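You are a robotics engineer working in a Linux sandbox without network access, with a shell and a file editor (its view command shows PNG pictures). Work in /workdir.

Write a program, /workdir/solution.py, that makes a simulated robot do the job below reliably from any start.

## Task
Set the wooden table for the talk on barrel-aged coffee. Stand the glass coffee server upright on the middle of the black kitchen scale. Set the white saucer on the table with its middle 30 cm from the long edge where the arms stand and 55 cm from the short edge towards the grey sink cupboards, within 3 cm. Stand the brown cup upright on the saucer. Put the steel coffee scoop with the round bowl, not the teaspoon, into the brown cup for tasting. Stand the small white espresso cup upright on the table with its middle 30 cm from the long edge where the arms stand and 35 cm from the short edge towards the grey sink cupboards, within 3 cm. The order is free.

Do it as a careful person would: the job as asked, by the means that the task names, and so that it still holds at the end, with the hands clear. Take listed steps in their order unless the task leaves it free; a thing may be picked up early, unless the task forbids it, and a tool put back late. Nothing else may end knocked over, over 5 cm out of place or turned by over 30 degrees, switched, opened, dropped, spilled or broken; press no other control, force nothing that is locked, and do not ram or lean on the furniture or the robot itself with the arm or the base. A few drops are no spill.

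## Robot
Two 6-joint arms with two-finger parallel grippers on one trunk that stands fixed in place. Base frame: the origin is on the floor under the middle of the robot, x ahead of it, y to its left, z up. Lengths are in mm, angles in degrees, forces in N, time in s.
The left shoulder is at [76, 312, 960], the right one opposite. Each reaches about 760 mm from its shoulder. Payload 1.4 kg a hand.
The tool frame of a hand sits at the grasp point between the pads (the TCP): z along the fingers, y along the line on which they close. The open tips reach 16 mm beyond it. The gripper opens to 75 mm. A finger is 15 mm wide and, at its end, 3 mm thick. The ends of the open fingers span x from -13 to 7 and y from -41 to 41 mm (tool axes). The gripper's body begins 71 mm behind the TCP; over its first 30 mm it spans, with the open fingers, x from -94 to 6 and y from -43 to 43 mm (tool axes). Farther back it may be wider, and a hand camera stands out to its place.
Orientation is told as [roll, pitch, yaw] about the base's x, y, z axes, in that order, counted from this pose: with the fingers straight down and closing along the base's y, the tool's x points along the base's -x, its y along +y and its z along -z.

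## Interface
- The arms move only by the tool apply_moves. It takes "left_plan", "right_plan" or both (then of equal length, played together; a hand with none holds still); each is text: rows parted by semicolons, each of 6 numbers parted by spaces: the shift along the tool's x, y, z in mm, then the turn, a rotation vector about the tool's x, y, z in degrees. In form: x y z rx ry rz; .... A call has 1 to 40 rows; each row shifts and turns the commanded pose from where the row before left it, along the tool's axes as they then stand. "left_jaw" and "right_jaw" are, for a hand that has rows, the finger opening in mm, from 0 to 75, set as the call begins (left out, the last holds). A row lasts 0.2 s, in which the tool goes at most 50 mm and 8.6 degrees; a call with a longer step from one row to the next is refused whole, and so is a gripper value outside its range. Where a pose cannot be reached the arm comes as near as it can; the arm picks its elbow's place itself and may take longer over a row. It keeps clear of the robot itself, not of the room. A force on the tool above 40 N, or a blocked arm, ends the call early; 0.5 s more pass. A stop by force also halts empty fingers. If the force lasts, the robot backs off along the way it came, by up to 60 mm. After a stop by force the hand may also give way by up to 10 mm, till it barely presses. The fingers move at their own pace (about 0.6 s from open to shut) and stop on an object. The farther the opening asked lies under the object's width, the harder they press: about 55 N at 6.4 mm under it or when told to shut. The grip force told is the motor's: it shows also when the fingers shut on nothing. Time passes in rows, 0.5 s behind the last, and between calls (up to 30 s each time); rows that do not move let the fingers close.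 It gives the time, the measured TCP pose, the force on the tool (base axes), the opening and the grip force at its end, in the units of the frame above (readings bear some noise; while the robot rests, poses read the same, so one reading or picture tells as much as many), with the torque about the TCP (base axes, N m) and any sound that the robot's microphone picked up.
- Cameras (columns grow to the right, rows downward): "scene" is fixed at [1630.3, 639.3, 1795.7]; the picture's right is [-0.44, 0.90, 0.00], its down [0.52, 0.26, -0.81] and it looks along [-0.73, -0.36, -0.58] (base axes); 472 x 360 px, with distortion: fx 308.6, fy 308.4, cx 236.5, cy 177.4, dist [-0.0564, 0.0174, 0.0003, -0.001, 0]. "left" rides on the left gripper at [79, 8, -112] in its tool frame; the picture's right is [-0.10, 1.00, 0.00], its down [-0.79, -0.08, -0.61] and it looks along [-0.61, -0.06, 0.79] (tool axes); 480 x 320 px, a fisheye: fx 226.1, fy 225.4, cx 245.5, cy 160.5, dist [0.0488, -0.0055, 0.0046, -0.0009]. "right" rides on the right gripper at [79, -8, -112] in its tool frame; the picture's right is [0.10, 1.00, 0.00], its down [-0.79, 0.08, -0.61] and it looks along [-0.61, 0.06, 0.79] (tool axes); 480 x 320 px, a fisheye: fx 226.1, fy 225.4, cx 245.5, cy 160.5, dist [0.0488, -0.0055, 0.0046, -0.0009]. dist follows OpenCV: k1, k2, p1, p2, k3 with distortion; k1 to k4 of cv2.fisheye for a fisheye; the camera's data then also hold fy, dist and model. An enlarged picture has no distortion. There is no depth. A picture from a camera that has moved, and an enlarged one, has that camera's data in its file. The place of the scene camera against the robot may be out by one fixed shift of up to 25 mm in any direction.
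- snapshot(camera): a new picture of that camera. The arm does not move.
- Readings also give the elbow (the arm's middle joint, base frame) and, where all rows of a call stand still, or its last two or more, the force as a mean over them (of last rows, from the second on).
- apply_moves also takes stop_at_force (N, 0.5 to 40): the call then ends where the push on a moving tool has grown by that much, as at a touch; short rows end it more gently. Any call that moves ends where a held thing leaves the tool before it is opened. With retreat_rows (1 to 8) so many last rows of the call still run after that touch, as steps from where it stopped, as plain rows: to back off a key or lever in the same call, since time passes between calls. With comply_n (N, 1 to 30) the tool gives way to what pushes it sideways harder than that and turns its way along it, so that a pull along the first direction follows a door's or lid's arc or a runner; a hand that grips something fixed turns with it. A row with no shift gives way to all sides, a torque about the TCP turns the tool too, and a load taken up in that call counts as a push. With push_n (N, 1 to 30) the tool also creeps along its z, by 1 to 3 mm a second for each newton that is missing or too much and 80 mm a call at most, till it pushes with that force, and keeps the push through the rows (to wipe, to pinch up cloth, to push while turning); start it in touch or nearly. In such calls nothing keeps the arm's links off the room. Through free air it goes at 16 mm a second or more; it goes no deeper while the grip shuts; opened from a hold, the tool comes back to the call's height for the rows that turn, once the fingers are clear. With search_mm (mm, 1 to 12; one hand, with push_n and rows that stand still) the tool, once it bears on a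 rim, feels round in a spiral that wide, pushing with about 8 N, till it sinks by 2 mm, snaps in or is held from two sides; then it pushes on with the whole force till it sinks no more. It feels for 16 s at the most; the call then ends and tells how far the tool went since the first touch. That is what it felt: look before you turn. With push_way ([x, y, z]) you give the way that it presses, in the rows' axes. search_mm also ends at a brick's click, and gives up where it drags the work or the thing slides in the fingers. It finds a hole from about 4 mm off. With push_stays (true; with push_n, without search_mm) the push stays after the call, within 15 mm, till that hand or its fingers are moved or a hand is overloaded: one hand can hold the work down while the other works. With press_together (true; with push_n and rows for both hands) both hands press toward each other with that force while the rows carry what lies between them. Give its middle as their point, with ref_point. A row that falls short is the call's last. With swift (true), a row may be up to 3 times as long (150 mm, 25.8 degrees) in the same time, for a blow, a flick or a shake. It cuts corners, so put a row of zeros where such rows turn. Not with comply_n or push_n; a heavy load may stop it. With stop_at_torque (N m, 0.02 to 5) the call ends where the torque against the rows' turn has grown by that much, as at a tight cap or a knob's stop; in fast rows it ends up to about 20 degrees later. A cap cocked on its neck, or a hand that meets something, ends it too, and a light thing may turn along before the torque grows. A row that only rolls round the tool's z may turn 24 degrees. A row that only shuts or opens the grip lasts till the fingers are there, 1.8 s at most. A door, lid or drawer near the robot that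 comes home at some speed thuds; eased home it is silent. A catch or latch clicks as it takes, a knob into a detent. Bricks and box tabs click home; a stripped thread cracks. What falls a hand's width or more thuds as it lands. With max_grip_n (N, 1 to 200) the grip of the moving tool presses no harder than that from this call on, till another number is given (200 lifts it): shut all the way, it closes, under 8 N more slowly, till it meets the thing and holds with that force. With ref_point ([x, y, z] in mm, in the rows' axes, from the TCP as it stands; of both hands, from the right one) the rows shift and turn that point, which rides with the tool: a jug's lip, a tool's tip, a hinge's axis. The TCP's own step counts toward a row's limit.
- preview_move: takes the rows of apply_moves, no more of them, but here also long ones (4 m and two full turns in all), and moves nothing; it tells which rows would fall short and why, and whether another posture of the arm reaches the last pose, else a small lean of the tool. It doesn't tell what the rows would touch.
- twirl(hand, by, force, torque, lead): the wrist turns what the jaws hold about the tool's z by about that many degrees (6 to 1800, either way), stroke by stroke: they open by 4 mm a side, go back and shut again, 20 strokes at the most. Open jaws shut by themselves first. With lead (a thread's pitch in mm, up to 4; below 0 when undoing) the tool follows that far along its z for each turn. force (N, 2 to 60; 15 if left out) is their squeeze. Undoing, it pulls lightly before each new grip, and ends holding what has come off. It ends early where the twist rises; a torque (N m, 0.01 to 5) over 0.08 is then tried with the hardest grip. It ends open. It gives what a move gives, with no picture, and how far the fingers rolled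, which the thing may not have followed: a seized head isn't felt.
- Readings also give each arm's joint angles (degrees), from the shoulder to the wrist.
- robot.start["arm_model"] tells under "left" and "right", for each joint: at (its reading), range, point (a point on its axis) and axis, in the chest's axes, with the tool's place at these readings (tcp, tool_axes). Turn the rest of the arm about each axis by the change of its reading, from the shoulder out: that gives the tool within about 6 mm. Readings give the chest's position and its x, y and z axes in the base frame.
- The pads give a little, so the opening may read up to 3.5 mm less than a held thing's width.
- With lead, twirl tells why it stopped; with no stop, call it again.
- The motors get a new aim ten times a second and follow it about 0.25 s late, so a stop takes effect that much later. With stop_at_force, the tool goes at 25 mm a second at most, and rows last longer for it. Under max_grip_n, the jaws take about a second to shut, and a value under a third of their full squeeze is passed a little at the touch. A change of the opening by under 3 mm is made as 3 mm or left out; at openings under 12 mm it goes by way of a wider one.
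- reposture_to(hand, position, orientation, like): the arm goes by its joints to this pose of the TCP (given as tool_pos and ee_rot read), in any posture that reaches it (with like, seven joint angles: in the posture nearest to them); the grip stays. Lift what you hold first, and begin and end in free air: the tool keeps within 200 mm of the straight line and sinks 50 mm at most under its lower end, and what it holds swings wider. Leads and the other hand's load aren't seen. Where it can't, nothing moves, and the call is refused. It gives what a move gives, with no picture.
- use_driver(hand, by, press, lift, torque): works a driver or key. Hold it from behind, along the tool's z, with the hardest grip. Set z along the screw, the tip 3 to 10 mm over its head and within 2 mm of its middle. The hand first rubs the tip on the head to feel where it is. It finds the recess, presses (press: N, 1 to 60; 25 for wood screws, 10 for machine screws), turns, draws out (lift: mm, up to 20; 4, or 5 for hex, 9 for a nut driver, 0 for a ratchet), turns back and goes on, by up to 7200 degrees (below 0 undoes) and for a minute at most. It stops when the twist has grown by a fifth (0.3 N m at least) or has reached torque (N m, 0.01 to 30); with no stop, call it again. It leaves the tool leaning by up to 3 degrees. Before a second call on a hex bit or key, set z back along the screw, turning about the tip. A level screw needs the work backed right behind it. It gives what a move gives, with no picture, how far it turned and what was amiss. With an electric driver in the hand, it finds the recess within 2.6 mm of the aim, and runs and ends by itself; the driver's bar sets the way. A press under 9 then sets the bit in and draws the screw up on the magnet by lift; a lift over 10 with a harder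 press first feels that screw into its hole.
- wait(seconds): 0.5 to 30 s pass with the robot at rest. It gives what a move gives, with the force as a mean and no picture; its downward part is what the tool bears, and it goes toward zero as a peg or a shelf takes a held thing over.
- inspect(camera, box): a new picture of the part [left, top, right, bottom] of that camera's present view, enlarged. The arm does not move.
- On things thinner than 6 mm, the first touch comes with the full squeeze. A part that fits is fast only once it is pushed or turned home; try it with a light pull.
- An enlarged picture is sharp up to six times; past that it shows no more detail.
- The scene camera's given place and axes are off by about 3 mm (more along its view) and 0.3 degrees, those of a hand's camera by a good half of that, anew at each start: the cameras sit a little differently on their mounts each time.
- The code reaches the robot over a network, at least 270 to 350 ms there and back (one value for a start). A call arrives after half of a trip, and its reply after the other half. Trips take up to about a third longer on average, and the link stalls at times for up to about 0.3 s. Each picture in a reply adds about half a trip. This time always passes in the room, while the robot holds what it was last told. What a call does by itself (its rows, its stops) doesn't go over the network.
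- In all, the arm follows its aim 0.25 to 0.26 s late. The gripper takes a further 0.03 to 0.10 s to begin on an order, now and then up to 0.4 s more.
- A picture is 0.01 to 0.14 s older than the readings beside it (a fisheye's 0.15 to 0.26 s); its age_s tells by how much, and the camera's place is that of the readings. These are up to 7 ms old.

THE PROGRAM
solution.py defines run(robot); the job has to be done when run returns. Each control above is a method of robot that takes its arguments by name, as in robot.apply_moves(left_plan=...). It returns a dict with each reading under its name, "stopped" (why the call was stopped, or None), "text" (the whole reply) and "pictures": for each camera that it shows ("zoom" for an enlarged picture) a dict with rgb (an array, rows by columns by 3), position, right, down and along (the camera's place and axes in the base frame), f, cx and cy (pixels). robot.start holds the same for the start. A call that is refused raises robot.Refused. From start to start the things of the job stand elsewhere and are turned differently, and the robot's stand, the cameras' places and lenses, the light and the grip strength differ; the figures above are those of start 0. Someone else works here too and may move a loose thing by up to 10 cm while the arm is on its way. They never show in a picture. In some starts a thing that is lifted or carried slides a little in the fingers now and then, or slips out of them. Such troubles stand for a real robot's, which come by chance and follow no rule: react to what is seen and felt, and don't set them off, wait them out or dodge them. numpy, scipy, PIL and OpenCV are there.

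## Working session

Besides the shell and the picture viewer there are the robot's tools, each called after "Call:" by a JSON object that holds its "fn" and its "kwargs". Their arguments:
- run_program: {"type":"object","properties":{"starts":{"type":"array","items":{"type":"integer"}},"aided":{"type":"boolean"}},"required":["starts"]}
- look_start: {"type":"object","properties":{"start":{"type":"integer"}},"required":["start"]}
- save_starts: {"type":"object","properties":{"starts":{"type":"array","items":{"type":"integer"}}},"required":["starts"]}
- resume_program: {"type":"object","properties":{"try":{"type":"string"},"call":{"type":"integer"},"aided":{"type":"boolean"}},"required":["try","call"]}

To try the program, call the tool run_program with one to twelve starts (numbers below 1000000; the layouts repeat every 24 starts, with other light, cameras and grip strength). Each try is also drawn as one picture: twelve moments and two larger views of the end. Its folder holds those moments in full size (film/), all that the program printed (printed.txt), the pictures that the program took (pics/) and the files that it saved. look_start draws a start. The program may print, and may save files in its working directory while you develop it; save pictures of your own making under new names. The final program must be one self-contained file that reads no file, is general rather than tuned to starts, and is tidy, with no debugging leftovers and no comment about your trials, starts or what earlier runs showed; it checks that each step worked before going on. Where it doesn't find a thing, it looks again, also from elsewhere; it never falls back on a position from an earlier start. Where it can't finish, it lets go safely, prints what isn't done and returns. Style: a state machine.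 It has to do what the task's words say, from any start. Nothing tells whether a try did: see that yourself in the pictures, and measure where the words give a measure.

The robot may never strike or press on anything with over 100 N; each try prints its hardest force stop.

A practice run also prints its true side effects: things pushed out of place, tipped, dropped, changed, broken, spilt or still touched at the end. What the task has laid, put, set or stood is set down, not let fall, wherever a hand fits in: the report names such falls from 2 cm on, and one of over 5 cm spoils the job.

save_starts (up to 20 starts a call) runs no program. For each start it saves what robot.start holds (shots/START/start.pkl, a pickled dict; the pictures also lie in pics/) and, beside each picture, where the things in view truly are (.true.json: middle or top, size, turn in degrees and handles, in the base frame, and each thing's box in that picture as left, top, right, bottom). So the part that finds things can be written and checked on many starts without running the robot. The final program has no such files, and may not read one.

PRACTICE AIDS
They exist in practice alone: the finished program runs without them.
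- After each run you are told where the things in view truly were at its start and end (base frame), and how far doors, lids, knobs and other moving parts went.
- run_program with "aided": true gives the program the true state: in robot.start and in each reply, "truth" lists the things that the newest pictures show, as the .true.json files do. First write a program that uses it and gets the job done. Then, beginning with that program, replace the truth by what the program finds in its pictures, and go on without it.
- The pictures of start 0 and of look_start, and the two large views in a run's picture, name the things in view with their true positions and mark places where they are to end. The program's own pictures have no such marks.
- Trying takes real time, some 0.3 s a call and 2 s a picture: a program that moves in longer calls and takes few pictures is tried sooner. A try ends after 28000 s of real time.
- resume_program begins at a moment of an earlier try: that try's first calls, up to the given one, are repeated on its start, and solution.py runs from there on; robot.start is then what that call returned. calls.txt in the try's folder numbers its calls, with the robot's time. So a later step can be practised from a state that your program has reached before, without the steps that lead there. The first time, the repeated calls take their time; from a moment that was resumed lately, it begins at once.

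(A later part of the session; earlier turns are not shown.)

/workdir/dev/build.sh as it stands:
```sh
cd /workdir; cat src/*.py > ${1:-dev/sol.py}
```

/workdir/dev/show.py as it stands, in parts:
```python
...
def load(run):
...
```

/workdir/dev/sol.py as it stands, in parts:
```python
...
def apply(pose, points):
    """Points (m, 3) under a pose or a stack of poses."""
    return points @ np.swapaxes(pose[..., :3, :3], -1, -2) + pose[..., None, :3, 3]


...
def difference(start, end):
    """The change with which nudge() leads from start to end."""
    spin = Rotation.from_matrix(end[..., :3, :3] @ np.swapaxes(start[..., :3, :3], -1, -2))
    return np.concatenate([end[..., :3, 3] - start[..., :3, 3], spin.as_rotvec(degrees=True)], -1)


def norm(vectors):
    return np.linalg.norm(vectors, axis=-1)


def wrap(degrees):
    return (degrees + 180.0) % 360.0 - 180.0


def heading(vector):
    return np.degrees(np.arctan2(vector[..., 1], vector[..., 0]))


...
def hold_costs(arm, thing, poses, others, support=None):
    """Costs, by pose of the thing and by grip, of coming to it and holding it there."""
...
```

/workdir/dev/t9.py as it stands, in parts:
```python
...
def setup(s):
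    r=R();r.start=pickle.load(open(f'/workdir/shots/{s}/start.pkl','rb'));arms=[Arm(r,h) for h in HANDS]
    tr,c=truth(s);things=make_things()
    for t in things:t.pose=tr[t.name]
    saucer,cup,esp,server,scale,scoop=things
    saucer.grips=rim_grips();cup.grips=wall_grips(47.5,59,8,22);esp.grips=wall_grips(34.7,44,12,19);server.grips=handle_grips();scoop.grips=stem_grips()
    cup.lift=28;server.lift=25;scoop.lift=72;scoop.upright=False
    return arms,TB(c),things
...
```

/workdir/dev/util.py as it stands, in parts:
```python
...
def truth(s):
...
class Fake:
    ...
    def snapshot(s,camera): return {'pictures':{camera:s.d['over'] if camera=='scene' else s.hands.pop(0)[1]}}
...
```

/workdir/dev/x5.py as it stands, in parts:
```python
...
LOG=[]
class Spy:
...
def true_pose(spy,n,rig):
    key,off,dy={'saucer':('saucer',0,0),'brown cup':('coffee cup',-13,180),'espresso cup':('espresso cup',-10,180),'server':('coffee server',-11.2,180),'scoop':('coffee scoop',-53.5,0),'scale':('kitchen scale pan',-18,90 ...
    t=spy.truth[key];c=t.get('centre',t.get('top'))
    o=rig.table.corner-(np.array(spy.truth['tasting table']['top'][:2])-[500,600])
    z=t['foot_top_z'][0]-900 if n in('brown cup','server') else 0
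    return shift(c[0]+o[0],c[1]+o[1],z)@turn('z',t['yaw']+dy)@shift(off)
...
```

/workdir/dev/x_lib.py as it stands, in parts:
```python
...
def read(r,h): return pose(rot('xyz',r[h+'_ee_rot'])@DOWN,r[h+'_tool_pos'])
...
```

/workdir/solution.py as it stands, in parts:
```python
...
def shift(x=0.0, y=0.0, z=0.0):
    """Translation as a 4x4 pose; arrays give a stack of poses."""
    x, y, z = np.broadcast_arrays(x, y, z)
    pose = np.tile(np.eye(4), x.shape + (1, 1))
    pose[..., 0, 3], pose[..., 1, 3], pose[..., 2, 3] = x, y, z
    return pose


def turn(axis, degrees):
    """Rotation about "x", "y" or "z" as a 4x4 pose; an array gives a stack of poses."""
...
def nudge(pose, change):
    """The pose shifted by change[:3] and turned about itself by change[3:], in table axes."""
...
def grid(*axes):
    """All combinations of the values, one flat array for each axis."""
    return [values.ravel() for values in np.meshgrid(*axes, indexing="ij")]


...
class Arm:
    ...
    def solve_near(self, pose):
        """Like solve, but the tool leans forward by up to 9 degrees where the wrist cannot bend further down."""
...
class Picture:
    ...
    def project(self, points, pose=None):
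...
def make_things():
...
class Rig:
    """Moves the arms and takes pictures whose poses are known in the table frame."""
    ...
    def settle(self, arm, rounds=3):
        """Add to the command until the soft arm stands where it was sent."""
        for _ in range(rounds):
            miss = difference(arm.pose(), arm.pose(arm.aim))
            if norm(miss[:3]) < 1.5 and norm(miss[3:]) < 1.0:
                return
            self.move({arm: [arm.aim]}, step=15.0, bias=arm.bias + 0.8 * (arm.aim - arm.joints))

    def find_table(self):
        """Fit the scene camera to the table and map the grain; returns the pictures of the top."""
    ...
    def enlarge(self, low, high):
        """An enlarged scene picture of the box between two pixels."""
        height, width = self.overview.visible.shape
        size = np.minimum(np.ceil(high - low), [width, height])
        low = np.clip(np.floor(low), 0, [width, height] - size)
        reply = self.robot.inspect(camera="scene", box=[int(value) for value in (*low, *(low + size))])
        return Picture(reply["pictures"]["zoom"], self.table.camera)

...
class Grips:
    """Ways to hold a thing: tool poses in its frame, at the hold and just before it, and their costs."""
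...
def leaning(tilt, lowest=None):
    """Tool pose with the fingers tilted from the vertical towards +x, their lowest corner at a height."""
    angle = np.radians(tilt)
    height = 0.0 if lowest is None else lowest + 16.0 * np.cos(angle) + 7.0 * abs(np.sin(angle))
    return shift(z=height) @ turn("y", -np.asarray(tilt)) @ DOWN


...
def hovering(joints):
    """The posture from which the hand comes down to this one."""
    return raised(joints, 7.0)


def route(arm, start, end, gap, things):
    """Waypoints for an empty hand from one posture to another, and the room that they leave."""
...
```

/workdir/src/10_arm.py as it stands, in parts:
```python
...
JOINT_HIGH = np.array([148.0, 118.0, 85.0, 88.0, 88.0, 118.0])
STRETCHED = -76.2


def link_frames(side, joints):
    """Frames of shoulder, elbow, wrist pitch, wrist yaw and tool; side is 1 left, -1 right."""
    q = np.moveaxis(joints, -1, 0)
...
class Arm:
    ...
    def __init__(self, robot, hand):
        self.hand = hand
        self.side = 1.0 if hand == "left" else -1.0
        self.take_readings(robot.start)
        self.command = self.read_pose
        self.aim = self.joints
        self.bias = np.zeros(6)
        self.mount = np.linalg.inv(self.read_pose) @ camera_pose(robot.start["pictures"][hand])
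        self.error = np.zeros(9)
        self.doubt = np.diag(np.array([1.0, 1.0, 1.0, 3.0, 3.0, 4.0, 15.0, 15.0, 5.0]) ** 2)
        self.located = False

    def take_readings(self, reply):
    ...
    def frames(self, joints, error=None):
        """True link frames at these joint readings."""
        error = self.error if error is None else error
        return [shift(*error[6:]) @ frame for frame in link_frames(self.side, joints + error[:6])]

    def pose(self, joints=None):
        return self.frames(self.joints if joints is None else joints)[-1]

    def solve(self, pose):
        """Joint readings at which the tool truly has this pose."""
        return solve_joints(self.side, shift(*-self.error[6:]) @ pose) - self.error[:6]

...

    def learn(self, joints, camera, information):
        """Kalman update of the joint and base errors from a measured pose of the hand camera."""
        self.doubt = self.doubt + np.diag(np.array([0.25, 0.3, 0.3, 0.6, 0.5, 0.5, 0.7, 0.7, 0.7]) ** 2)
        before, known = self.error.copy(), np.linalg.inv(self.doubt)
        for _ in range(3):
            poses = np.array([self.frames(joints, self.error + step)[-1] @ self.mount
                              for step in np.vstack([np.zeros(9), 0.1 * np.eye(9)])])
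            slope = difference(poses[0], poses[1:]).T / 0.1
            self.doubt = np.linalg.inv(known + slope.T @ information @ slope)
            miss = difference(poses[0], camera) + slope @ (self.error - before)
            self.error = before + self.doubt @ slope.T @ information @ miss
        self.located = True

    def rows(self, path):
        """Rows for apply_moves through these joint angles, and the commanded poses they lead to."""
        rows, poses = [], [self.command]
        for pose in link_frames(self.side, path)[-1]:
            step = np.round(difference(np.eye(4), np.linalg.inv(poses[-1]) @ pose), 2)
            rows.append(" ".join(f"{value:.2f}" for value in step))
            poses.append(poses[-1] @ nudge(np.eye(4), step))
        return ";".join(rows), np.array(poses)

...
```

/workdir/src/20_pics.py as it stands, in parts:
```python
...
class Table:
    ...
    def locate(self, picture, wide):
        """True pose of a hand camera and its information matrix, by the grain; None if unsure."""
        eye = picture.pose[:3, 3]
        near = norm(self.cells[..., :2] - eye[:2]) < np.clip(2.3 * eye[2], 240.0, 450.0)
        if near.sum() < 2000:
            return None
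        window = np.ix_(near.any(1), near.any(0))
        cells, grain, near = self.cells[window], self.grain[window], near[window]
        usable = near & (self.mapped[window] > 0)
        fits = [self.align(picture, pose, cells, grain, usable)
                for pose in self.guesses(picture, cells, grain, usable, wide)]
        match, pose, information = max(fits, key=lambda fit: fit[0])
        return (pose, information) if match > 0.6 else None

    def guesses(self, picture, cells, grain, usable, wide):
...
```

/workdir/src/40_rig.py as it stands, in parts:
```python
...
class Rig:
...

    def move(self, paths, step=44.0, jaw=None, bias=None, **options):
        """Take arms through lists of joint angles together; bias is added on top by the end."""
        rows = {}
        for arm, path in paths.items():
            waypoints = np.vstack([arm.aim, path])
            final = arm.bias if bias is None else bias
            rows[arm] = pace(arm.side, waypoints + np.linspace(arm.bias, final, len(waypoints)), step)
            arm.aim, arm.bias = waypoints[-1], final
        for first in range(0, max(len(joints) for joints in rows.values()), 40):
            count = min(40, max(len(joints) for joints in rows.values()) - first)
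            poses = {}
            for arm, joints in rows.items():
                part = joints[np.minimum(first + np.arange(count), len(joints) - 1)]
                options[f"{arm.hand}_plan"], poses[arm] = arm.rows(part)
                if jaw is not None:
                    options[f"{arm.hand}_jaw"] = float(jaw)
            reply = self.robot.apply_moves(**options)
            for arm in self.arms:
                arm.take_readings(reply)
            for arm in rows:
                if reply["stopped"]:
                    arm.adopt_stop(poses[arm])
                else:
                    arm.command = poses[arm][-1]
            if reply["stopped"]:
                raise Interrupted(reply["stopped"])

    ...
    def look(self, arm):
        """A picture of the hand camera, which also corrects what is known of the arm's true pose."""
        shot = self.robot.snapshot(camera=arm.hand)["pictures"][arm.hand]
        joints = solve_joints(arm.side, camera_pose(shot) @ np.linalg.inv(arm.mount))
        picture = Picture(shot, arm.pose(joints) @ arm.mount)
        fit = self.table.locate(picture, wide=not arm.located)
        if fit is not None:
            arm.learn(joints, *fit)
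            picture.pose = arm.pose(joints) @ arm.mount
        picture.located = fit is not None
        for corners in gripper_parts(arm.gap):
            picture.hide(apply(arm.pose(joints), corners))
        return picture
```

View /workdir/dev/m.png

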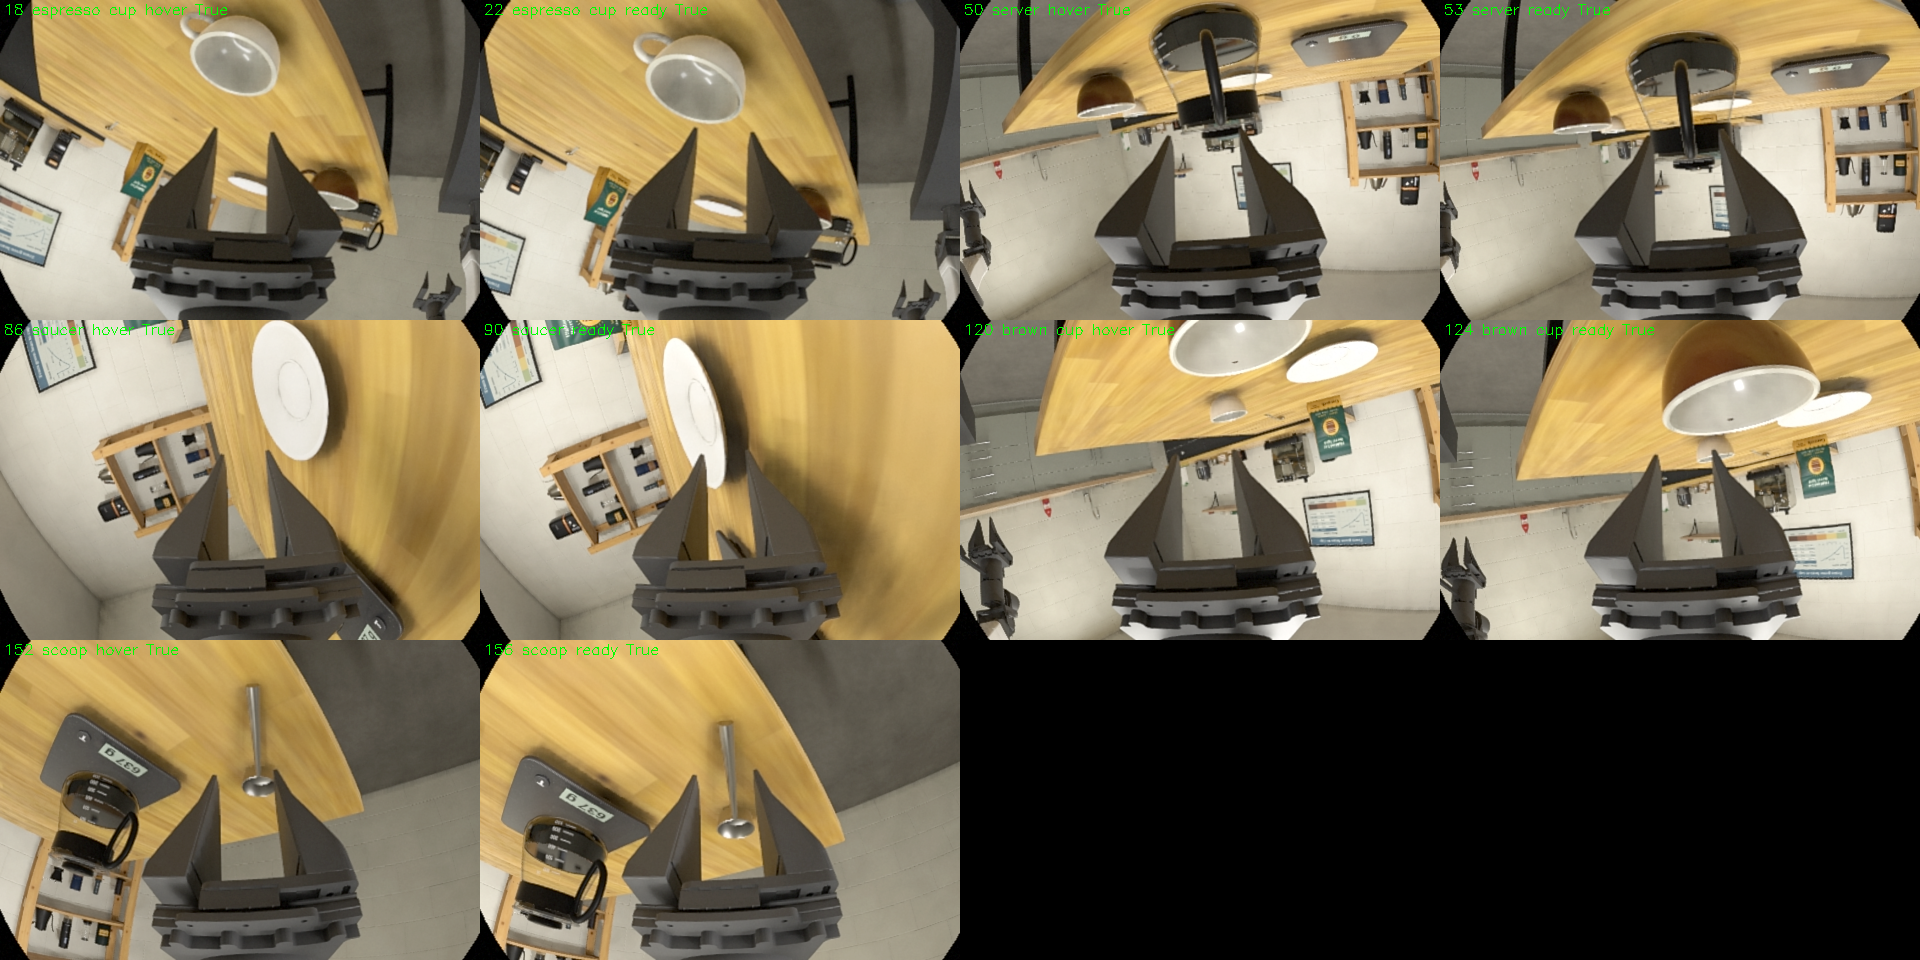

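```bash
cd /workdir && python3 - <<'E'
import re
p='src/10_arm.py';s=open(p).read()
s=s.replace('''STRETCHED = -76.2
''','''STRETCHED = -76.2
STIFFNESS = np.array([80.0, 80.0, 80.0, 20.0, 15.0, 15.0])
ERROR_SPREAD = np.array([1.0, 1.0, 1.0, 3.0, 3.0, 4.0, 15.0, 15.0, 5.0])
NO_LOAD = np.zeros(4)
''')
s=s.replace('''        self.bias = np.zeros(6)
        self.mount''','''        self.bias = np.zeros(6)
        self.load = NO_LOAD
        self.mount''')
s=s.replace('''        self.doubt = np.diag(np.array([1.0, 1.0, 1.0, 3.0, 3.0, 4.0, 15.0, 15.0, 5.0]) ** 2)
        self.located = False
''','''        self.sightings = []
''')
a=s.index('    def learn(');b=s.index('    def rows(')
s=s[:a]+'''    def learn(self, joints, camera, spread):
        """Fit the joint and base errors to all measured poses of the hand camera, trusting outliers less."""
        floor = np.diag(np.array([1.0, 1.0, 1.0, 0.2, 0.2, 0.2]) ** 2)
        self.sightings.append((joints, camera, np.linalg.inv(4.0 * spread + floor)))
        joints, cameras, sureness = (np.array(values) for values in zip(*self.sightings))
        for tolerance in (1000.0, 100.0, 30.0, 10.0, 10.0, 10.0):
            poses = [self.frames(joints, self.error + step)[-1] @ self.mount
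                     for step in np.vstack([np.zeros(9), 0.1 * np.eye(9)])]
            slope = np.stack([difference(poses[0], moved) for moved in poses[1:]], -1) / 0.1
            miss = difference(poses[0], cameras)
            weight = 1.0 / (1.0 + np.einsum("ni,nij,nj->n", miss, sureness, miss) / tolerance)
            trusted = np.einsum("n,nik,nij->nkj", weight, slope, sureness)
            self.error = self.error + np.linalg.solve(
                np.einsum("nkj,njl->kl", trusted, slope) + np.diag(ERROR_SPREAD ** -2.0),
                np.einsum("nkj,nj->k", trusted, miss) - self.error / ERROR_SPREAD ** 2)

    def sag(self, joints, loads):
        """What the joints give under loads: weight times its centre (x, y, z, 1) in the tool frame."""
        heights = link_frames(self.side, joints[:, None] + 0.1 * np.vstack([np.zeros(6), np.eye(6)]))[-1][..., 2, :]
        energy = np.einsum("nki,ni->nk", heights, loads) / 1000.0
        return np.degrees((energy[:, 1:] - energy[:, :1]) / np.radians(0.1) / STIFFNESS)

'''+s[b:]
s=s.replace('''        self.aim = self.joints
        self.bias = np.zeros(6)


def pace''','''        self.aim = self.joints
        self.bias = np.zeros(6)
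        self.load = NO_LOAD


def pace''')
open(p,'w').write(s)
p='src/20_pics.py';s=open(p).read()
s=s.replace('''"""True pose of a hand camera and its information matrix, by the grain; None if unsure."""''','''"""True pose of a hand camera and its covariance, by the grain; None if unsure."""''')
s=s.replace('''        return (pose, information) if match > 0.6 else None
''','''        if match < 0.6:
            return None
        spread = np.linalg.inv(information + 1e-6 * np.eye(6))
        return (pose, spread) if np.diag(spread)[:3].max() < 1.2 ** 2 else None
''')
open(p,'w').write(s)
p='src/40_rig.py';s=open(p).read()
s=s.replace('''jaw=None, bias=None, **options):
        """Take arms through lists of joint angles together; bias is added on top by the end."""
        rows = {}
        for arm, path in paths.items():
            waypoints = np.vstack([arm.aim, path])
            final = arm.bias if bias is None else bias
            rows[arm] = pace(arm.side, waypoints + np.linspace(arm.bias, final, len(waypoints)), step)
            arm.aim, arm.bias = waypoints[-1], final
''','''jaw=None, bias=None, load=None):
        """Take arms through lists of joint angles together; a new bias or load is blended in on the way."""
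        rows, options = {}, {}
        for arm, path in paths.items():
            waypoints = np.vstack([arm.aim, path])
            biases = np.linspace(arm.bias, arm.bias if bias is None else bias, len(waypoints))
            loads = np.linspace(arm.load, arm.load if load is None else load, len(waypoints))
            rows[arm] = pace(arm.side, waypoints + biases + arm.sag(waypoints, loads), step)
            arm.aim, arm.bias, arm.load = waypoints[-1], biases[-1], loads[-1]
''')
s=s.replace("wide=not arm.located","wide=not arm.sightings")
open(p,'w').write(s)
E
bash dev/build.sh; cd dev; cat t6.py; python3 - <<'E'
from t9 import *
arms,tb,things=setup(0)
a=arms[0]
for q in ([0,-8,-4,78,0,0],[0,35,-48,84,20,40],[0,25,-40,84,20,40],[0,20,-25,80,20,40],[0,30,-42,86,-15,40],[75,-30,30,50,0,0]):
    T=a.pose(np.array(q,float));C=T@a.mount
    print(q,T[:3,3],T[:3,2],'cam',C[:3,3],C[:3,2].round(2).tolist())
for s in range(24):
    arms,tb,things=setup(s);sv=things[3];sc=things[4]
    out=[]
    for a in arms:
        sh=np.array([60,300*a.side]);d=sv.place-sh;g=apply(sc.pose,np.array([[18.,0,0]]))[0,:2]-sh
        c=hold_costs(a,sv,sv.pose[None],[o for o in things if o is not sv])[0]
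        out.append('r%.0f rel%4.0f goal r%.0f %s'%(norm(d),wrap(heading(sv.pose[:2,0])-heading(d)),norm(g),''.join('.' if not np.isfinite(v) else str(min(9,int(v*3))) for v in c)))
    print(s,' | '.join(out),tb.corner)
E
```

```text
from util import *
for f in sorted(glob.glob('runs/*/survey.pkl')):
    s=int(f.split('start')[1].split('/')[0]);rig,tiles,hands=replay(f);tr,corner=truth(s)
    off=rig.table.corner-corner;print('start',s,'dz',difference(camera_pose(rig.overview.shot),rig.table.camera)[2:],[p.located for p in hands])
    x,y=grid(np.arange(15,620,6.),np.arange(15,1190,6.));places=np.stack([x,y],-1)+rig.table.corner
    found=[]
    for t in make_things():
        line='  %-13s'%t.name
        for pics in (tiles,hands,tiles+hands):
            t0=time.time();T=tr[t.name]
            pl=places[norm(places-T[:2,3])<130] if len(sys.argv)<2 else places
            P,sc=search(t,pics,pl,0.)
            line+=' | %s %4.0f s=%.2f t=%.1f'%(P[:2,3]-off-T[:2,3],wrap(heading(P[:,0])-heading(T[:,0])),sc,time.time()-t0)
        print(line);found.append((t,P))
    if s==15: sheet([draw(p,found) for p in hands+tiles[:5]],3)
[0, -8, -4, 78, 0, 0] [328.  300.  193.6] [ 0.4  0.  -0.9] cam [209.6 308.4 264.1] [0.88, -0.06, -0.48]
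[0, 35, -48, 84, 20, 40] [496.6 383.5 170.3] [ 0.3  0.3 -0.9] cam [403.3 399.  270.8] [0.69, -0.14, -0.71]
[0, 25, -40, 84, 20, 40] [460.3 383.5 202.6] [ 0.3  0.3 -0.9] cam [363.6 399.  299.8] [0.72, -0.14, -0.68]
[0, 20, -25, 80, 20, 40] [433.7 383.5 167.4] [ 0.2  0.3 -0.9] cam [347.6 399.  274.2] [0.64, -0.14, -0.75]
[0, 30, -42, 86, -15, 40] [473.5 284.3 156.4] [ 0.3 -0.3 -0.9] cam [394.3 369.  231.3] [0.59, -0.63, -0.51]
[75, -30, 30, 50, 0, 0] [125.7 545.1 136.3] [ 0.2  0.6 -0.8] cam [ 83.1 418.6 171.4] [0.31, 0.93, -0.22]
0 r407 rel-102 goal r632 ....3111.........1..00200. | r795 rel-149 goal r1033 .......................... [ 300. -275.]
1 r492 rel 129 goal r585 00.....100100200.......... | r479 rel  53 goal r739 ........00100200.......... [ 350. -725.]
2 r339 rel 174 goal r607 02......00................ | r709 rel 116 goal r974 .........01............... [ 300. -375.]
3 r498 rel  24 goal r628 ..............0........... | r593 rel -42 goal r872 ......................3... [ 350. -525.]
4 r419 rel-155 goal r585 000..............0010022.. | r541 rel 129 goal r816 000....1001222............ [ 350. -625.]
5 r385 rel  50 goal r641 ....00..00101.00.......... | r662 rel -14 goal r963 .......................... [ 350. -525.]
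6 r480 rel 114 goal r628 01.....100100200.......... | r600 rel  47 goal r860 .............2.0.......... [ 350. -525.]
7 r650 rel-136 goal r710 .20..............02..2.... | r501 rel 163 goal r782 000.....001............... [ 400. -775.]
8 r512 rel-147 goal r571 000..............0..0..02. | r508 rel 141 goal r728 000.....2.2............... [ 350. -725.]
9 r462 rel  69 goal r628 ........02.0..02.......... | r585 rel  -0 goal r879 .......................... [ 350. -625.]
10 r422 rel 120 goal r555 01....0000100200.......... | r535 rel  43 goal r795 ...........00200.......... [ 350. -625.]
11 r361 rel 112 goal r649 00..310000100200.......... | r817 rel  70 goal r1066 .......................... [ 300. -375.]
12 r362 rel -13 goal r590 ....00........3.....0..00. | r697 rel -73 goal r955 .......................... [ 350. -425.]
13 r449 rel-161 goal r683 000..............001002... | r716 rel 143 goal r1015 .......................... [ 350. -425.]
14 r482 rel  62 goal r679 ........00102.0........... | r562 rel  -8 goal r879 .......................... [ 400. -675.]
15 r322 rel 158 goal r563 000.....00100............. | r647 rel  91 goal r906 .........0100200.......... [ 300. -475.]
16 r490 rel  29 goal r638 ...........0..00.......... | r479 rel -47 goal r794 .................0011.2... [ 350. -625.]
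17 r405 rel  74 goal r647 ....01..02.00200.......... | r810 rel  29 goal r1061 .......................... [ 300. -375.]
18 r375 rel  -6 goal r607 ....00........0.....2..... | r714 rel -63 goal r975 .......................... [ 300. -375.]
19 r475 rel -51 goal r594 .................00100200. | r464 rel-131 goal r741 2......1.........00100200. [ 300. -675.]
20 r444 rel  97 goal r640 ........00100200.......... | r699 rel  39 goal r958 .......................... [ 350. -525.]
21 r368 rel -93 goal r605 ....0004.........00100200. | r611 rel-164 goal r900 02...............001...... [ 350. -525.]
22 r376 rel-155 goal r636 000..............0010020.. | r606 rel 134 goal r939 .00.....001122............ [ 350. -525.]
23 r525 rel -35 goal r608 .....................0200. | r440 rel-112 goal r709 02....20............00200. [ 300. -725.]
```

```bash
cd /workdir && sed -n '1,/^def upright/p' dev/x5.py | head -n -1 > dev/x_spy.py && cat > dev/x6.py <<'E'
def A(tilt,roll,x,z): return ('A%d/%d/%d/%d'%(tilt,roll,x,z),shift(x,0,z)@turn('z',180)@leaning(tilt)@turn('z',roll)@shift(z=-16),45.,34.)
def B(way,skew,slope,x=78,z=72,d=-3): return ('B%d/%d/%d/%d/%d/%d'%(way,skew,slope,x,z,d),shift(x,0,z)@turn('y',-10)@turn('z',way*(90-skew))@leaning(slope)@shift(5,0,d),40.,26.)
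CAND=[A(55,0,53,66),A(45,0,64,42),A(55,0,63,44),A(65,0,53,66),A(45,0,55,60),A(0,180,76,50),A(-15,180,82,58),A(-24,180,84,68),A(20,180,69,43),A(20,180,55,62)]
for w in(1,-1): CAND+=[B(w,0,62),B(w,0,52),B(w,-20,62),B(w,0,72),B(w,-20,52),B(w,0,62,d=2),B(w,15,52)]
def run(robot):
    try: run2(robot)
    finally: pickle.dump(LOG,open('log.pkl','wb'))
def run2(robot):
    np.set_printoptions(precision=1,suppress=True,linewidth=200)
    spy=Spy(robot);rig=Rig(spy);arms=rig.arms
    LOG.append(dict(kind='start',start={k:v for k,v in robot.start.items()}))
    mv=rig.move
    def move(paths,**k):
        before={a:a.joints for a in paths}
        try: mv(paths,**k)
        finally:
            for a in paths: LOG.append(dict(kind='move',n=spy.n,hand=a.hand,before=before[a],aim=a.aim,bias=a.bias,load=a.load,sag=a.sag(a.aim[None],a.load[None])[0],joints=a.joints,gap=a.gap,error=a.error,tag=TAG[0]))
    rig.move=move;TAG=['start']
    def look(a,tag):
        p=rig.look(a)
        LOG.append(dict(kind='pic',n=spy.n,cam=a.hand,tag=tag,pose=p.pose,located=p.located,tool=a.pose(),joints=a.joints,gap=a.gap,error=a.error,truth=dict(spy.truth),shot={k:v for k,v in p.shot.items() if k!='rgb'}));return p
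    def zoom(P,tag,r=100):
        px=rig.overview.project(P+np.stack(grid([-r,r],[-r,r],[0,150]),-1));c=(px.min(0)+px.max(0))/2;h=np.max((px.max(0)-px.min(0))/rig.overview.visible.shape[::-1])*np.array(rig.overview.visible.shape[::-1])/2
        p=rig.enlarge(c-h*.8,c+h*.8);LOG.append(dict(kind='pic',n=spy.n,cam='zoom',tag=tag,pose=p.pose,tool=arms[0].pose(),joints=arms[0].joints,truth=dict(spy.truth),shot={k:v for k,v in p.shot.items() if k!='rgb'}))
    def rise(arm):
        p=arm.pose();w=[arm.solve(shift(z=dz)@p) for dz in np.linspace(0,max(0,125-p[2,3]),4)[1:]]
        return np.array(w+[w[-1]-[0,20,0,0,0,0]])
    park=lambda a:np.array([75.*a.side,-30,30,50,0,0])
    rig.move({a:np.vstack([rise(a),park(a)]) for a in arms})
    rig.find_table();tb=rig.table
    for q in([10,-8,-4,78,0,0],[-25,25,-40,84,20,40],[-38,-8,-4,78,0,0],[-10,15,-30,84,-15,-50]):
        a=arms[0];rig.move({a:[np.array(q,float)]});look(a,'overview')
    things=make_things();saucer,cup,esp,server,scale,scoop=things;t=server;oth=[o for o in things if o is not t]
    def line(A,B,n=4): return a.solve_near(nudge(A,np.linspace(0,1,n+1)[:,None]*difference(A,B)))
    def st():
        u=spy.truth['coffee server'];return 't%.0f z%.0f'%(u['tilt'],u['foot_top_z'][0]-900)
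    for N,hold,back,op in CAND:
        spy.snapshot(camera='scene')
        for o in things:o.pose=true_pose(spy,o.name,rig)
        entry=hold@shift(z=-back);t.grips=Grips(hold[None],entry[None],np.zeros(1),op)
        if not np.isfinite(hold_costs(a,t,t.pose[None],oth)[0,0]):continue
        ready=a.solve_near(t.pose@entry);over=np.array([ready[0],-8,-4,78,0,0.]);TAG[0]='free'
        try:
            rig.move({a:np.vstack([route(a,a.aim,over,op,things)[0],route(a,over,hovering(ready),op,things)[0]])},jaw=op,bias=np.zeros(6))
            look(a,N+' hover');spy.snapshot(camera='scene');P=true_pose(spy,'server',rig)
            if norm(P[:2,3]-t.place)>10: print('moved');continue
            rig.move({a:[a.solve_near(t.pose@entry)]},step=25.);rig.settle(a,2);look(a,N+' ready')
            rig.move({a:line(t.pose@entry,t.pose@hold)},step=12.);rig.settle(a,2);look(a,N+' at');zoom(t.pose[:3,3],N+' at')
            p1=difference(t.pose,true_pose(spy,'server',rig))[[0,1,5]]
            rig.move({a:[a.aim]},jaw=0.);rig.move({a:[a.aim]});g0=a.gap;look(a,N+' shut');zoom(t.pose[:3,3],N+' shut')
            p2=difference(t.pose,true_pose(spy,'server',rig))[[0,1,5]];out=''
            if g0>1:
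                TAG[0]='load';load=6.25*np.linalg.inv(hold)@[3,0,50,1]
                rig.move({a:[a.aim]},load=load);out+=' '+st() if spy.snapshot(camera='scene') else ''
                rig.move({a:line(t.pose@hold,shift(z=30)@t.pose@hold)[1:]},step=10.);zoom(t.pose[:3,3],N+' up0');out+=' up '+st()
                rig.settle(a,3);look(a,N+' up');zoom(t.pose[:3,3],N+' up');out+=' set '+st()+' bias %s'%a.bias
                q0=a.aim;q1=a.solve_near(shift(z=70)@t.pose@hold)
                rig.move({a:[q1,q0,q1,q0]},step=40.);rig.settle(a,2);spy.wait(seconds=3);zoom(t.pose[:3,3],N+' shaken');out+=' shk '+st()+' g%.1f'%a.gap
                rig.move({a:line(shift(z=30)@t.pose@hold,shift(z=-1)@t.pose@hold)},step=8.);TAG[0]='free'
                rig.move({a:[a.aim]},load=NO_LOAD,bias=np.zeros(6))
            rig.move({a:[a.aim]},jaw=op)
            rig.move({a:line(t.pose@hold,t.pose@entry)[1:]},step=15.)
            rig.move({a:np.vstack([hovering(a.aim),route(a,hovering(a.aim),over,op,things)[0]])});spy.snapshot(camera='scene')
            print(N,'in',p1,'shut',p2,'g%.1f'%g0,out,'end',difference(t.pose,true_pose(spy,'server',rig))[[0,1,5]])
        except Interrupted as e: print(N,e);return
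E
cat src/*.py dev/x_spy.py dev/x6.py > solution.py && python3 -c "import solution"
```

```text
(no output)
```

Call:
{"fn": "run_program", "kwargs": {"starts": [15,18,20,22], "aided": true}}

```text
start 15: the program ran to its end; ended at 507 s after 400 calls; force stops 0; side effects: none; picture: runs/009_start15/film.png
truly, at the start (base frame, mm): coffee server middle [370.0, 268.0, 960.0], turned -29.0 degrees; kitchen scale pan top [610.0, 420.0, 918.0], turned -90.0 degrees; saucer middle [683.0, 179.0, 910.0], turned 0.0 degrees; tasting table top [800.0, 125.0, 900.0], turned -90.0 degrees; coffee cup middle [391.0, 53.0, 929.0], turned 139.0 degrees; espresso cup middle [362.0, -257.0, 922.0], turned 108.0 degrees; coffee scoop middle [371.0, 502.0, 912.0], turned -120.0 degrees; server lid middle [380.0, 263.0, 1017.0], turned -29.0 degrees; kitchen scale tare button middle [506.0, 365.0, 919.0], slid to -0.0 (shut 0.0, open 2.0); kitchen scale middle [592.0, 420.0, 909.0], turned -90.0 degrees
truly, at the end (base frame, mm): coffee server middle [357.0, 350.0, 960.0], turned -44.0 degrees; kitchen scale pan top [610.0, 420.0, 918.0], turned -90.0 degrees; saucer middle [683.0, 179.0, 910.0], turned 0.0 degrees; tasting table top [800.0, 125.0, 900.0], turned -90.0 degrees; coffee cup middle [391.0, 53.0, 929.0], turned 139.0 degrees; espresso cup middle [362.0, -257.0, 922.0], turned 108.0 degrees; coffee scoop middle [371.0, 502.0, 912.0], turned -120.0 degrees; server lid middle [365.0, 343.0, 1017.0], turned -44.0 degrees; kitchen scale tare button middle [506.0, 365.0, 919.0], slid to -0.0 (shut 0.0, open 2.0); kitchen scale middle [592.0, 420.0, 909.0], turned -90.0 degrees
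truly, parts that move: kitchen scale tare button slides from 0 (shut) to 2 (open) mm: -0 at the start, -0 to -0 on the way, -0 at the end
A55/0/53/66 in [0. 0. 0.] shut [0. 0. 0.] g8.1  t1 z0 up t13 z-4 set t14 z-5 bias [ 0.3  0.5 -0.6 -1.5 -0.8 -0.1] shk t13 z0 g8.1 end [ 0.9  5.8 -1. ]
A45/0/64/42 in [0. 0. 0.] shut [-0.9 -0.8  1. ] g9.6  t1 z0 up t16 z-4 set t17 z-4 bias [ 0.1  0.3  0.1  0.3 -0.  -0.2] shk t19 z-6 g9.6 end [-3.9  2.2  1. ]
A55/0/63/44 in [0. 0. 0.] shut [-0.9 -0.8  1. ] g9.6  t1 z0 up t17 z-5 set t17 z-5 bias [-0.4  0.7  0.4  0.8  0.9 -0.5] shk t16 z-5 g9.6 end [-3.9  3.2  1. ]
A65/0/53/66 in [0. 0. 0.] shut [-0.9  0.2  1. ] g8.3  t1 z0 up t13 z-4 set t14 z-5 bias [-0.   0.3 -0.2 -1.5  0.  -0.4] shk t16 z-4 g8.3 end [-1.2  8.7 -2. ]
A45/0/55/60 in [0. 0. 0.] shut [0.1 0.2 1. ] g8.3  t2 z-1 up t17 z-5 set t19 z-5 bias [-0.1  0.6  1.   1.1  0.8 -0.1] shk t17 z-4 g8.3 end [-5.9  2.2  1. ]
B-1/0/62/78/72/-3 in [-0.1 -0.2 -1. ] shut [ 1.8  0.7 -2. ] g11.7  t2 z-2 up t7 z7 set t6 z15 bias [-0.6 -0.1 -0.9  0.   0.5 -1.6] shk t6 z14 g11.2 end [-0.3  0.5 -3. ]
B-1/0/52/78/72/-3 in [ 0.7  2.5 -3. ] shut [ 1.6  2.4 -4. ] g10.7  t2 z-1 up t8 z3 set t8 z9 bias [-0.6  0.  -0.9 -0.7  0.7 -1.7] shk t7 z12 g10.1 end [  1.8   0.4 -10. ]
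B-1/-20/62/78/72/-3 in [0. 0. 0.] shut [ 1.9 -1.1 -1. ] g11.4  t2 z-1 up t9 z-5 set t7 z10 bias [-0.3  0.2 -0.6 -3.8  0.7 -1.3] shk t6 z12 g11.2 end [5.3 0.3 2. ]
B-1/0/72/78/72/-3 in [0. 0. 0.] shut [ 0.9 -1.1 -1. ] g11.2  t2 z-1 up t8 z0 set t5 z20 bias [-0.7  0.5 -1.  -0.9  2.2 -2.6] shk t5 z18 g10.9 end [-0.3 -0.3 -2. ]
B-1/-20/52/78/72/-3 in [0. 0. 0.] shut [4.3 1.3 2. ] g13.3  t2 z-1 up t11 z-7 set t14 z-7 bias [-0.5  0.5 -0.6 -2.8  1.7 -0.5] shk t12 z-2 g10.9 end [14.6 16.2 14. ]
B-1/0/62/78/72/2 stopped in row 4 (left hand): the held thing left the tool; the commanded pose is now the measured one

start 18: the program crashed; ended at 61 s after 53 calls; force stops 0; side effects: server is still touched; picture: runs/009_start18/film.png
truly, at the start (base frame, mm): coffee server middle [446.0, 307.0, 960.0], turned 175.0 degrees; kitchen scale pan top [638.0, 485.0, 918.0], turned -90.0 degrees; saucer middle [703.0, 217.0, 910.0], turned 108.0 degrees; tasting table top [800.0, 225.0, 900.0], turned -90.0 degrees; coffee cup middle [390.0, 151.0, 929.0], turned -31.0 degrees; espresso cup middle [349.0, -153.0, 922.0], turned 23.0 degrees; coffee scoop middle [458.0, 625.0, 912.0], turned 83.0 degrees; server lid middle [435.0, 308.0, 1017.0], turned 175.0 degrees; kitchen scale tare button middle [534.0, 430.0, 919.0], slid to -0.0 (shut 0.0, open 2.0)
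truly, at the end (base frame, mm): coffee server middle [449.0, 306.0, 974.0], turned 173.0 degrees; kitchen scale pan top [638.0, 485.0, 918.0], turned -90.0 degrees; saucer middle [703.0, 217.0, 910.0], turned 108.0 degrees; tasting table top [800.0, 225.0, 900.0], turned -90.0 degrees; coffee cup middle [390.0, 151.0, 929.0], turned -31.0 degrees; espresso cup middle [349.0, -153.0, 922.0], turned 23.0 degrees; coffee scoop middle [458.0, 625.0, 912.0], turned 83.0 degrees; server lid middle [423.0, 308.0, 1026.0], turned 173.0 degrees; kitchen scale tare button middle [534.0, 430.0, 919.0], slid to -0.0 (shut 0.0, open 2.0); kitchen scale middle [620.0, 485.0, 909.0], turned -90.0 degrees
truly, parts that move: kitchen scale tare button slides from 0 (shut) to 2 (open) mm: -0 at the start, -0 to -0 on the way, -0 at the end
  r = _umath_linalg.det(a, signature=signature)
Traceback (most recent call last):
  File "solution.py", line 1066, in run
    try: run2(robot)
         ~~~~^^^^^^^
  File "solution.py", line 1118, in run2
    rig.move({a:[q1,q0,q1,q0]},step=40.);rig.settle(a,2);spy.wait(seconds=3);zoom(t.pose[:3,3],N+' shaken');out+=' shk '+st()+' g%.1f'%a.gap
    ~~~~~~~~^^^^^^^^^^^^^^^^^^^^^^^^^^^^
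  File "solution.py", line 1075, in move
    try: mv(paths,**k)
         ~~^^^^^^^^^^^
  File "solution.py", line 687, in move
    rows[arm] = pace(arm.side, waypoints + biases + arm.sag(waypoints, loads), step)
                ~~~~^^^^^^^^^^^^^^^^^^^^^^^^^^^^^^^^^^^^^^^^^^^^^^^^^^^^^^^^^^^^^^^^
  File "solution.py", line 232, in pace
    change = difference(poses[:-1], poses[1:])
  File "solution.py", line 58, in difference
    spin = Rotation.from_matrix(end[..., :3, :3] @ np.swapaxes(start[..., :3, :3], -1, -2))
  File "scipy/spatial/transform/_rotation.pyx", line 1159, in scipy.spatial.transform._rotation.Rotation.from_matrix
numpy.linalg.LinAlgError: SVD did not converge

start 20: the program ran to its end; ended at 106 s after 103 calls; force stops 0; side effects: none; picture: runs/009_start20/film.png
truly, at the start (base frame, mm): coffee server middle [500.0, 254.0, 960.0], turned -90.0 degrees; kitchen scale pan top [688.0, 423.0, 918.0], turned -90.0 degrees; saucer middle [665.0, 181.0, 910.0], turned 92.0 degrees; tasting table top [850.0, 75.0, 900.0], turned -90.0 degrees; coffee cup middle [482.0, 20.0, 929.0], turned 137.0 degrees; espresso cup middle [425.0, -219.0, 922.0], turned -160.0 degrees; coffee scoop middle [463.0, 453.0, 912.0], turned -52.0 degrees; server lid middle [500.0, 243.0, 1017.0], turned -90.0 degrees; kitchen scale middle [670.0, 423.0, 909.0], turned -90.0 degrees
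truly, at the end (base frame, mm): coffee server middle [528.0, 308.0, 960.0], turned -102.0 degrees; kitchen scale pan top [689.0, 424.0, 918.0], turned -90.0 degrees; saucer middle [665.0, 181.0, 910.0], turned 92.0 degrees; tasting table top [850.0, 75.0, 900.0], turned -90.0 degrees; coffee cup middle [482.0, 20.0, 929.0], turned 137.0 degrees; espresso cup middle [425.0, -219.0, 922.0], turned -160.0 degrees; coffee scoop middle [463.0, 453.0, 912.0], turned -52.0 degrees; server lid middle [525.0, 297.0, 1017.0], turned -102.0 degrees; kitchen scale tare button middle [585.0, 369.0, 919.0], slid to -0.0 (shut 0.0, open 2.0); kitchen scale middle [671.0, 424.0, 909.0], turned -90.0 degrees
truly, parts that move: kitchen scale tare button slides from 0 (shut) to 2 (open) mm: -0 at the start, -0 to -0 on the way, -0 at the end
B-1/0/62/78/72/-3 in [0. 0. 0.] shut [ 0.6  1.  -2. ] g12.2  t2 z-2 up t9 z-6 set t7 z9 bias [ 0.  -0.7 -0.5 -3.6 -0.3 -0.5] shk t7 z10 g11.3 end [7. 7. 0.]
B-1/0/52/78/72/-3 stopped in row 6 (left hand): the held thing left the tool; the commanded pose is now the measured one

start 22: the program ran to its end; ended at 647 s after 502 calls; force stops 0; side effects: none; picture: runs/009_start22/film.png
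truly, at the start (base frame, mm): coffee server middle [408.0, 186.0, 960.0], turned 8.0 degrees; kitchen scale pan top [688.0, 398.0, 918.0], turned -90.0 degrees; saucer middle [669.0, 159.0, 910.0], turned -9.0 degrees; tasting table top [850.0, 75.0, 900.0], turned -90.0 degrees; coffee cup middle [461.0, -7.0, 929.0], turned 138.0 degrees; espresso cup middle [551.0, -166.0, 922.0], turned -30.0 degrees; coffee scoop middle [404.0, 435.0, 912.0], turned -101.0 degrees; server lid middle [419.0, 187.0, 1017.0], turned 8.0 degrees; kitchen scale middle [670.0, 398.0, 909.0], turned -90.0 degrees
truly, at the end (base frame, mm): coffee server middle [437.0, 63.0, 960.0], turned 23.0 degrees; kitchen scale pan top [688.0, 398.0, 918.0], turned -90.0 degrees; saucer middle [669.0, 159.0, 910.0], turned -9.0 degrees; tasting table top [850.0, 75.0, 900.0], turned -90.0 degrees; coffee cup middle [476.0, -41.0, 930.0], turned 135.0 degrees; espresso cup middle [551.0, -166.0, 922.0], turned -30.0 degrees; coffee scoop middle [404.0, 435.0, 912.0], turned -101.0 degrees; server lid middle [448.0, 67.0, 1017.0], turned 23.0 degrees; kitchen scale middle [670.0, 398.0, 909.0], turned -90.0 degrees
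truly, parts that move: kitchen scale tare button slides from 0 (shut) to 2 (open) mm: -0 at the start, -0 to -0 on the way, -0 at the end
A55/0/53/66 in [0. 0. 0.] shut [-0.1 -1.6  2. ] g8.8  t0 z0 up t16 z-6 set t17 z-6 bias [-0.1  0.7 -0.4 -0.5  0.2 -0.4] shk t27 z-6 g9.0 end [ -9. -18.   0.]
A45/0/64/42 in [0. 0. 0.] shut [-0.1 -1.6  2. ] g9.9  t0 z0 up t13 z-4 set t14 z-4 bias [-0.1  0.1  0.1  0.  -0.3 -0.1] shk t21 z-6 g9.9 end [-5. -6.  0.]
A55/0/63/44 in [0. 0. 0.] shut [ 0.9 -1.6  2. ] g9.9  t0 z0 up t11 z-5 set t15 z-5 bias [-0.1 -0.2 -0.3 -0.8  0.2  0. ] shk t26 z-7 g10.1 end [-2.  -6.8  1. ]
A65/0/53/66 in [0. 0. 0.] shut [ 0.9 -1.4  3. ] g9.0  t0 z0 up t12 z-6 set t15 z-6 bias [-0.1 -0.1 -0.4 -1.5  0.2  0.2] shk t16 z-5 g9.0 end [ -2.  -11.8   1. ]
A45/0/55/60 in [0. 0. 0.] shut [ 0.9 -1.4  3. ] g9.0  t0 z0 up t14 z-5 set t16 z-5 bias [-0.3  0.4  0.2  1.1 -0.5 -0.3] shk t21 z-10 g9.2 end [ 2.4 -2.9 11. ]
A20/180/69/43 in [0. 0. 0.] shut [-0.1 -0.6  2. ] g9.9  t0 z0 up t13 z-5 set t15 z-5 bias [ 0.  -0.1 -0.2  0.2 -0.3  0.2] shk t17 z-5 g9.9 end [-1.1 -4.6  2. ]
A20/180/55/62 in [0. 0. 0.] shut [-0.1 -0.8  1. ] g9.2  t0 z0 up t14 z-4 set t16 z-5 bias [-0.3  0.5 -0.7  1.4 -1.  -0.1] shk t11 z-5 g9.5 end [ 8. -5.  0.]
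B1/0/62/78/72/-3 in [ 0.8 -2.5  3. ] shut [ 0.8 -2.5  3. ] g12.5  t0 z0 up t8 z-6 set t7 z11 bias [-0.2 -0.4 -1.1 -3.2 -0.1  0.4] shk t6 z13 g11.2 end [ 6.1 -8.2 -1. ]
B1/0/52/78/72/-3 in [ 1.4 -4.8  7. ] shut [ 1.3 -5.6  8. ] g9.9  t0 z0 up t7 z-4 set t8 z5 bias [-0.1 -0.4 -0.4 -3.  -0.4  0.1] shk t7 z10 g9.7 end [ 3.4 -8.8  7. ]
B1/-20/62/78/72/-3 in [0. 0. 0.] shut [ 2.3 -3.5 -3. ] g12.1  t2 z-1 up t7 z-2 set t4 z20 bias [-0.3 -0.5 -0.5 -4.3  0.3  0.4] shk t4 z15 g11.7 end [  2.6 -10.2  -7. ]
B1/0/72/78/72/-3 in [0.9 0.2 1. ] shut [2.8 0.4 2. ] g11.4  t2 z-1 up t7 z-3 set t4 z18 bias [-0.2 -0.6 -0.6 -4.  -0.1  0.4] shk t4 z17 g11.4 end [-0.2 -0.6  2. ]
B1/-20/52/78/72/-3 in [-0.3 -1.5  3. ] shut [ 5.1 -7.2 -1. ] g13.4  t2 z-1 up t10 z-7 set t11 z-6 bias [-0.4 -0.7 -0.4 -2.5 -1.1 -0.1] shk t10 z2 g11.4 end [  6.6 -18.8 -10. ]
B1/0/62/78/72/2 in [ 1.8 -4.2  4. ] shut [ 1.7 -4.1  5. ] g12.3  t0 z0 up t8 z-5 set t7 z8 bias [-0.3 -0.6 -0.1 -3.3 -0.7 -0.1] shk t7 z11 g11.2 end [ 3.9 -8.6  2. ]
B1/15/52/78/72/-3 in [ 4.5 -7.7  7. ] shut [ 3.5 -7.5  8. ] g0.0  end [14.5 -9.7  7. ]
```

```bash
cd /workdir && tail -5 runs/009_start15/calls.txt | cut -c1-400; tail -12 runs/009_start20/calls.txt | cut -c1-300; python3 dev/show.py 009_start20 5 "B-"; cd dev; python3 - <<'E'
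from show import *
for run in('009_start20','009_start15'):
  L=load(run)
  for e in [e for e in L if e['kind']=='move'][-8:]: print(e['n'],e['tag'],e['gap'],e['aim']-e['joints'],e['sag'],e['bias'])
E
```

```text
396 503.1 s inspect
397 504.3 s apply_moves
398 504.6 s snapshot
399 505.2 s inspect
400 507.0 s apply_moves
92 95.5 s apply_moves
93 95.9 s snapshot
94 96.5 s inspect
95 97.7 s apply_moves
96 98.0 s snapshot
97 99.9 s apply_moves
98 100.3 s inspect
99 101.5 s apply_moves
100 102.5 s apply_moves
101 102.8 s snapshot
102 103.4 s inspect
103 105.8 s apply_moves
88 free 26.2 [-0.2 -0.1 -0.1 -0.  -0.2  0. ] [0. 0. 0. 0. 0. 0.] [ 0.2  0.7 -0.5 -0.7 -0.5  0.4]
91 free 10.1 [-0.1 -0.1 -0.1  0.5  0.3  0.5] [0. 0. 0. 0. 0. 0.] [ 0.2  0.7 -0.5 -0.7 -0.5  0.4]
92 free 10.1 [-0.1 -0.1 -0.1  0.5  0.3  0.5] [0. 0. 0. 0. 0. 0.] [ 0.2  0.7 -0.5 -0.7 -0.5  0.4]
95 load 10.1 [-0.1  0.   0.6  0.7  1.1  0.7] [ 0.  -1.9 -1.8 -3.  -0.8 -1.2] [ 0.2  0.7 -0.5 -0.7 -0.5  0.4]
97 load 9.8 [ 0.  -1.2  0.1  0.4  1.2  0.6] [ 0.  -1.9 -1.9 -3.  -0.8 -1.2] [ 0.2  0.7 -0.5 -0.7 -0.5  0.4]
99 load 9.8 [-0.1 -0.3  0.3 -0.7  0.3 -0.2] [ 0.  -1.9 -1.9 -3.  -0.8 -1.2] [ 0.2 -0.3 -0.4 -0.3  0.5  0.9]
100 load 9.8 [ 0.  -0.1  0.5 -0.9  0.2 -0.5] [ 0.  -1.9 -1.9 -3.  -0.8 -1.2] [ 0.1 -0.5 -0.2 -0.9  0.7  0.8]
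103 load 0.0 [0. 0. 0. 0. 0. 0.] [0. 0. 0. 0. 0. 0.] [0. 0. 0. 0. 0. 0.]
385 free 25.7 [ 0.6 -0.5  0.5 -1.1  0.2  0.4] [0. 0. 0. 0. 0. 0.] [-0.6  0.6 -0.1  0.5 -0.5 -0.9]
386 free 25.7 [-0.1 -0.  -0.   0.1  0.2 -0.2] [0. 0. 0. 0. 0. 0.] [-0.1  0.2  0.2 -0.5 -0.3 -0.6]
389 free 10.1 [-0.4  0.2 -0.1  1.2  0.3 -0.3] [0. 0. 0. 0. 0. 0.] [-0.1  0.2  0.2 -0.5 -0.3 -0.6]
390 free 10.1 [-0.4  0.2 -0.1  1.2  0.3 -0.3] [0. 0. 0. 0. 0. 0.] [-0.1  0.2  0.2 -0.5 -0.3 -0.6]
393 load 9.9 [-0.4  0.5 -0.1  1.5 -0.3  0.9] [ 0.  -1.3 -1.3 -1.   2.8 -1.2] [-0.1  0.2  0.2 -0.5 -0.3 -0.6]
395 load 9.9 [-0.3 -0.4 -0.7  1.3  0.   0.6] [ 0.  -1.3 -1.4 -1.   2.8 -1.2] [-0.1  0.2  0.2 -0.5 -0.3 -0.6]
397 load 9.9 [-0.3  0.1  0.  -0.1  0.5 -0.2] [ 0.  -1.3 -1.4 -1.   2.8 -1.2] [-0.3 -0.1 -0.3  0.6 -0.3 -0.1]
400 load 0.0 [0. 0. 0. 0. 0. 0.] [0. 0. 0. 0. 0. 0.] [0. 0. 0. 0. 0. 0.]
```

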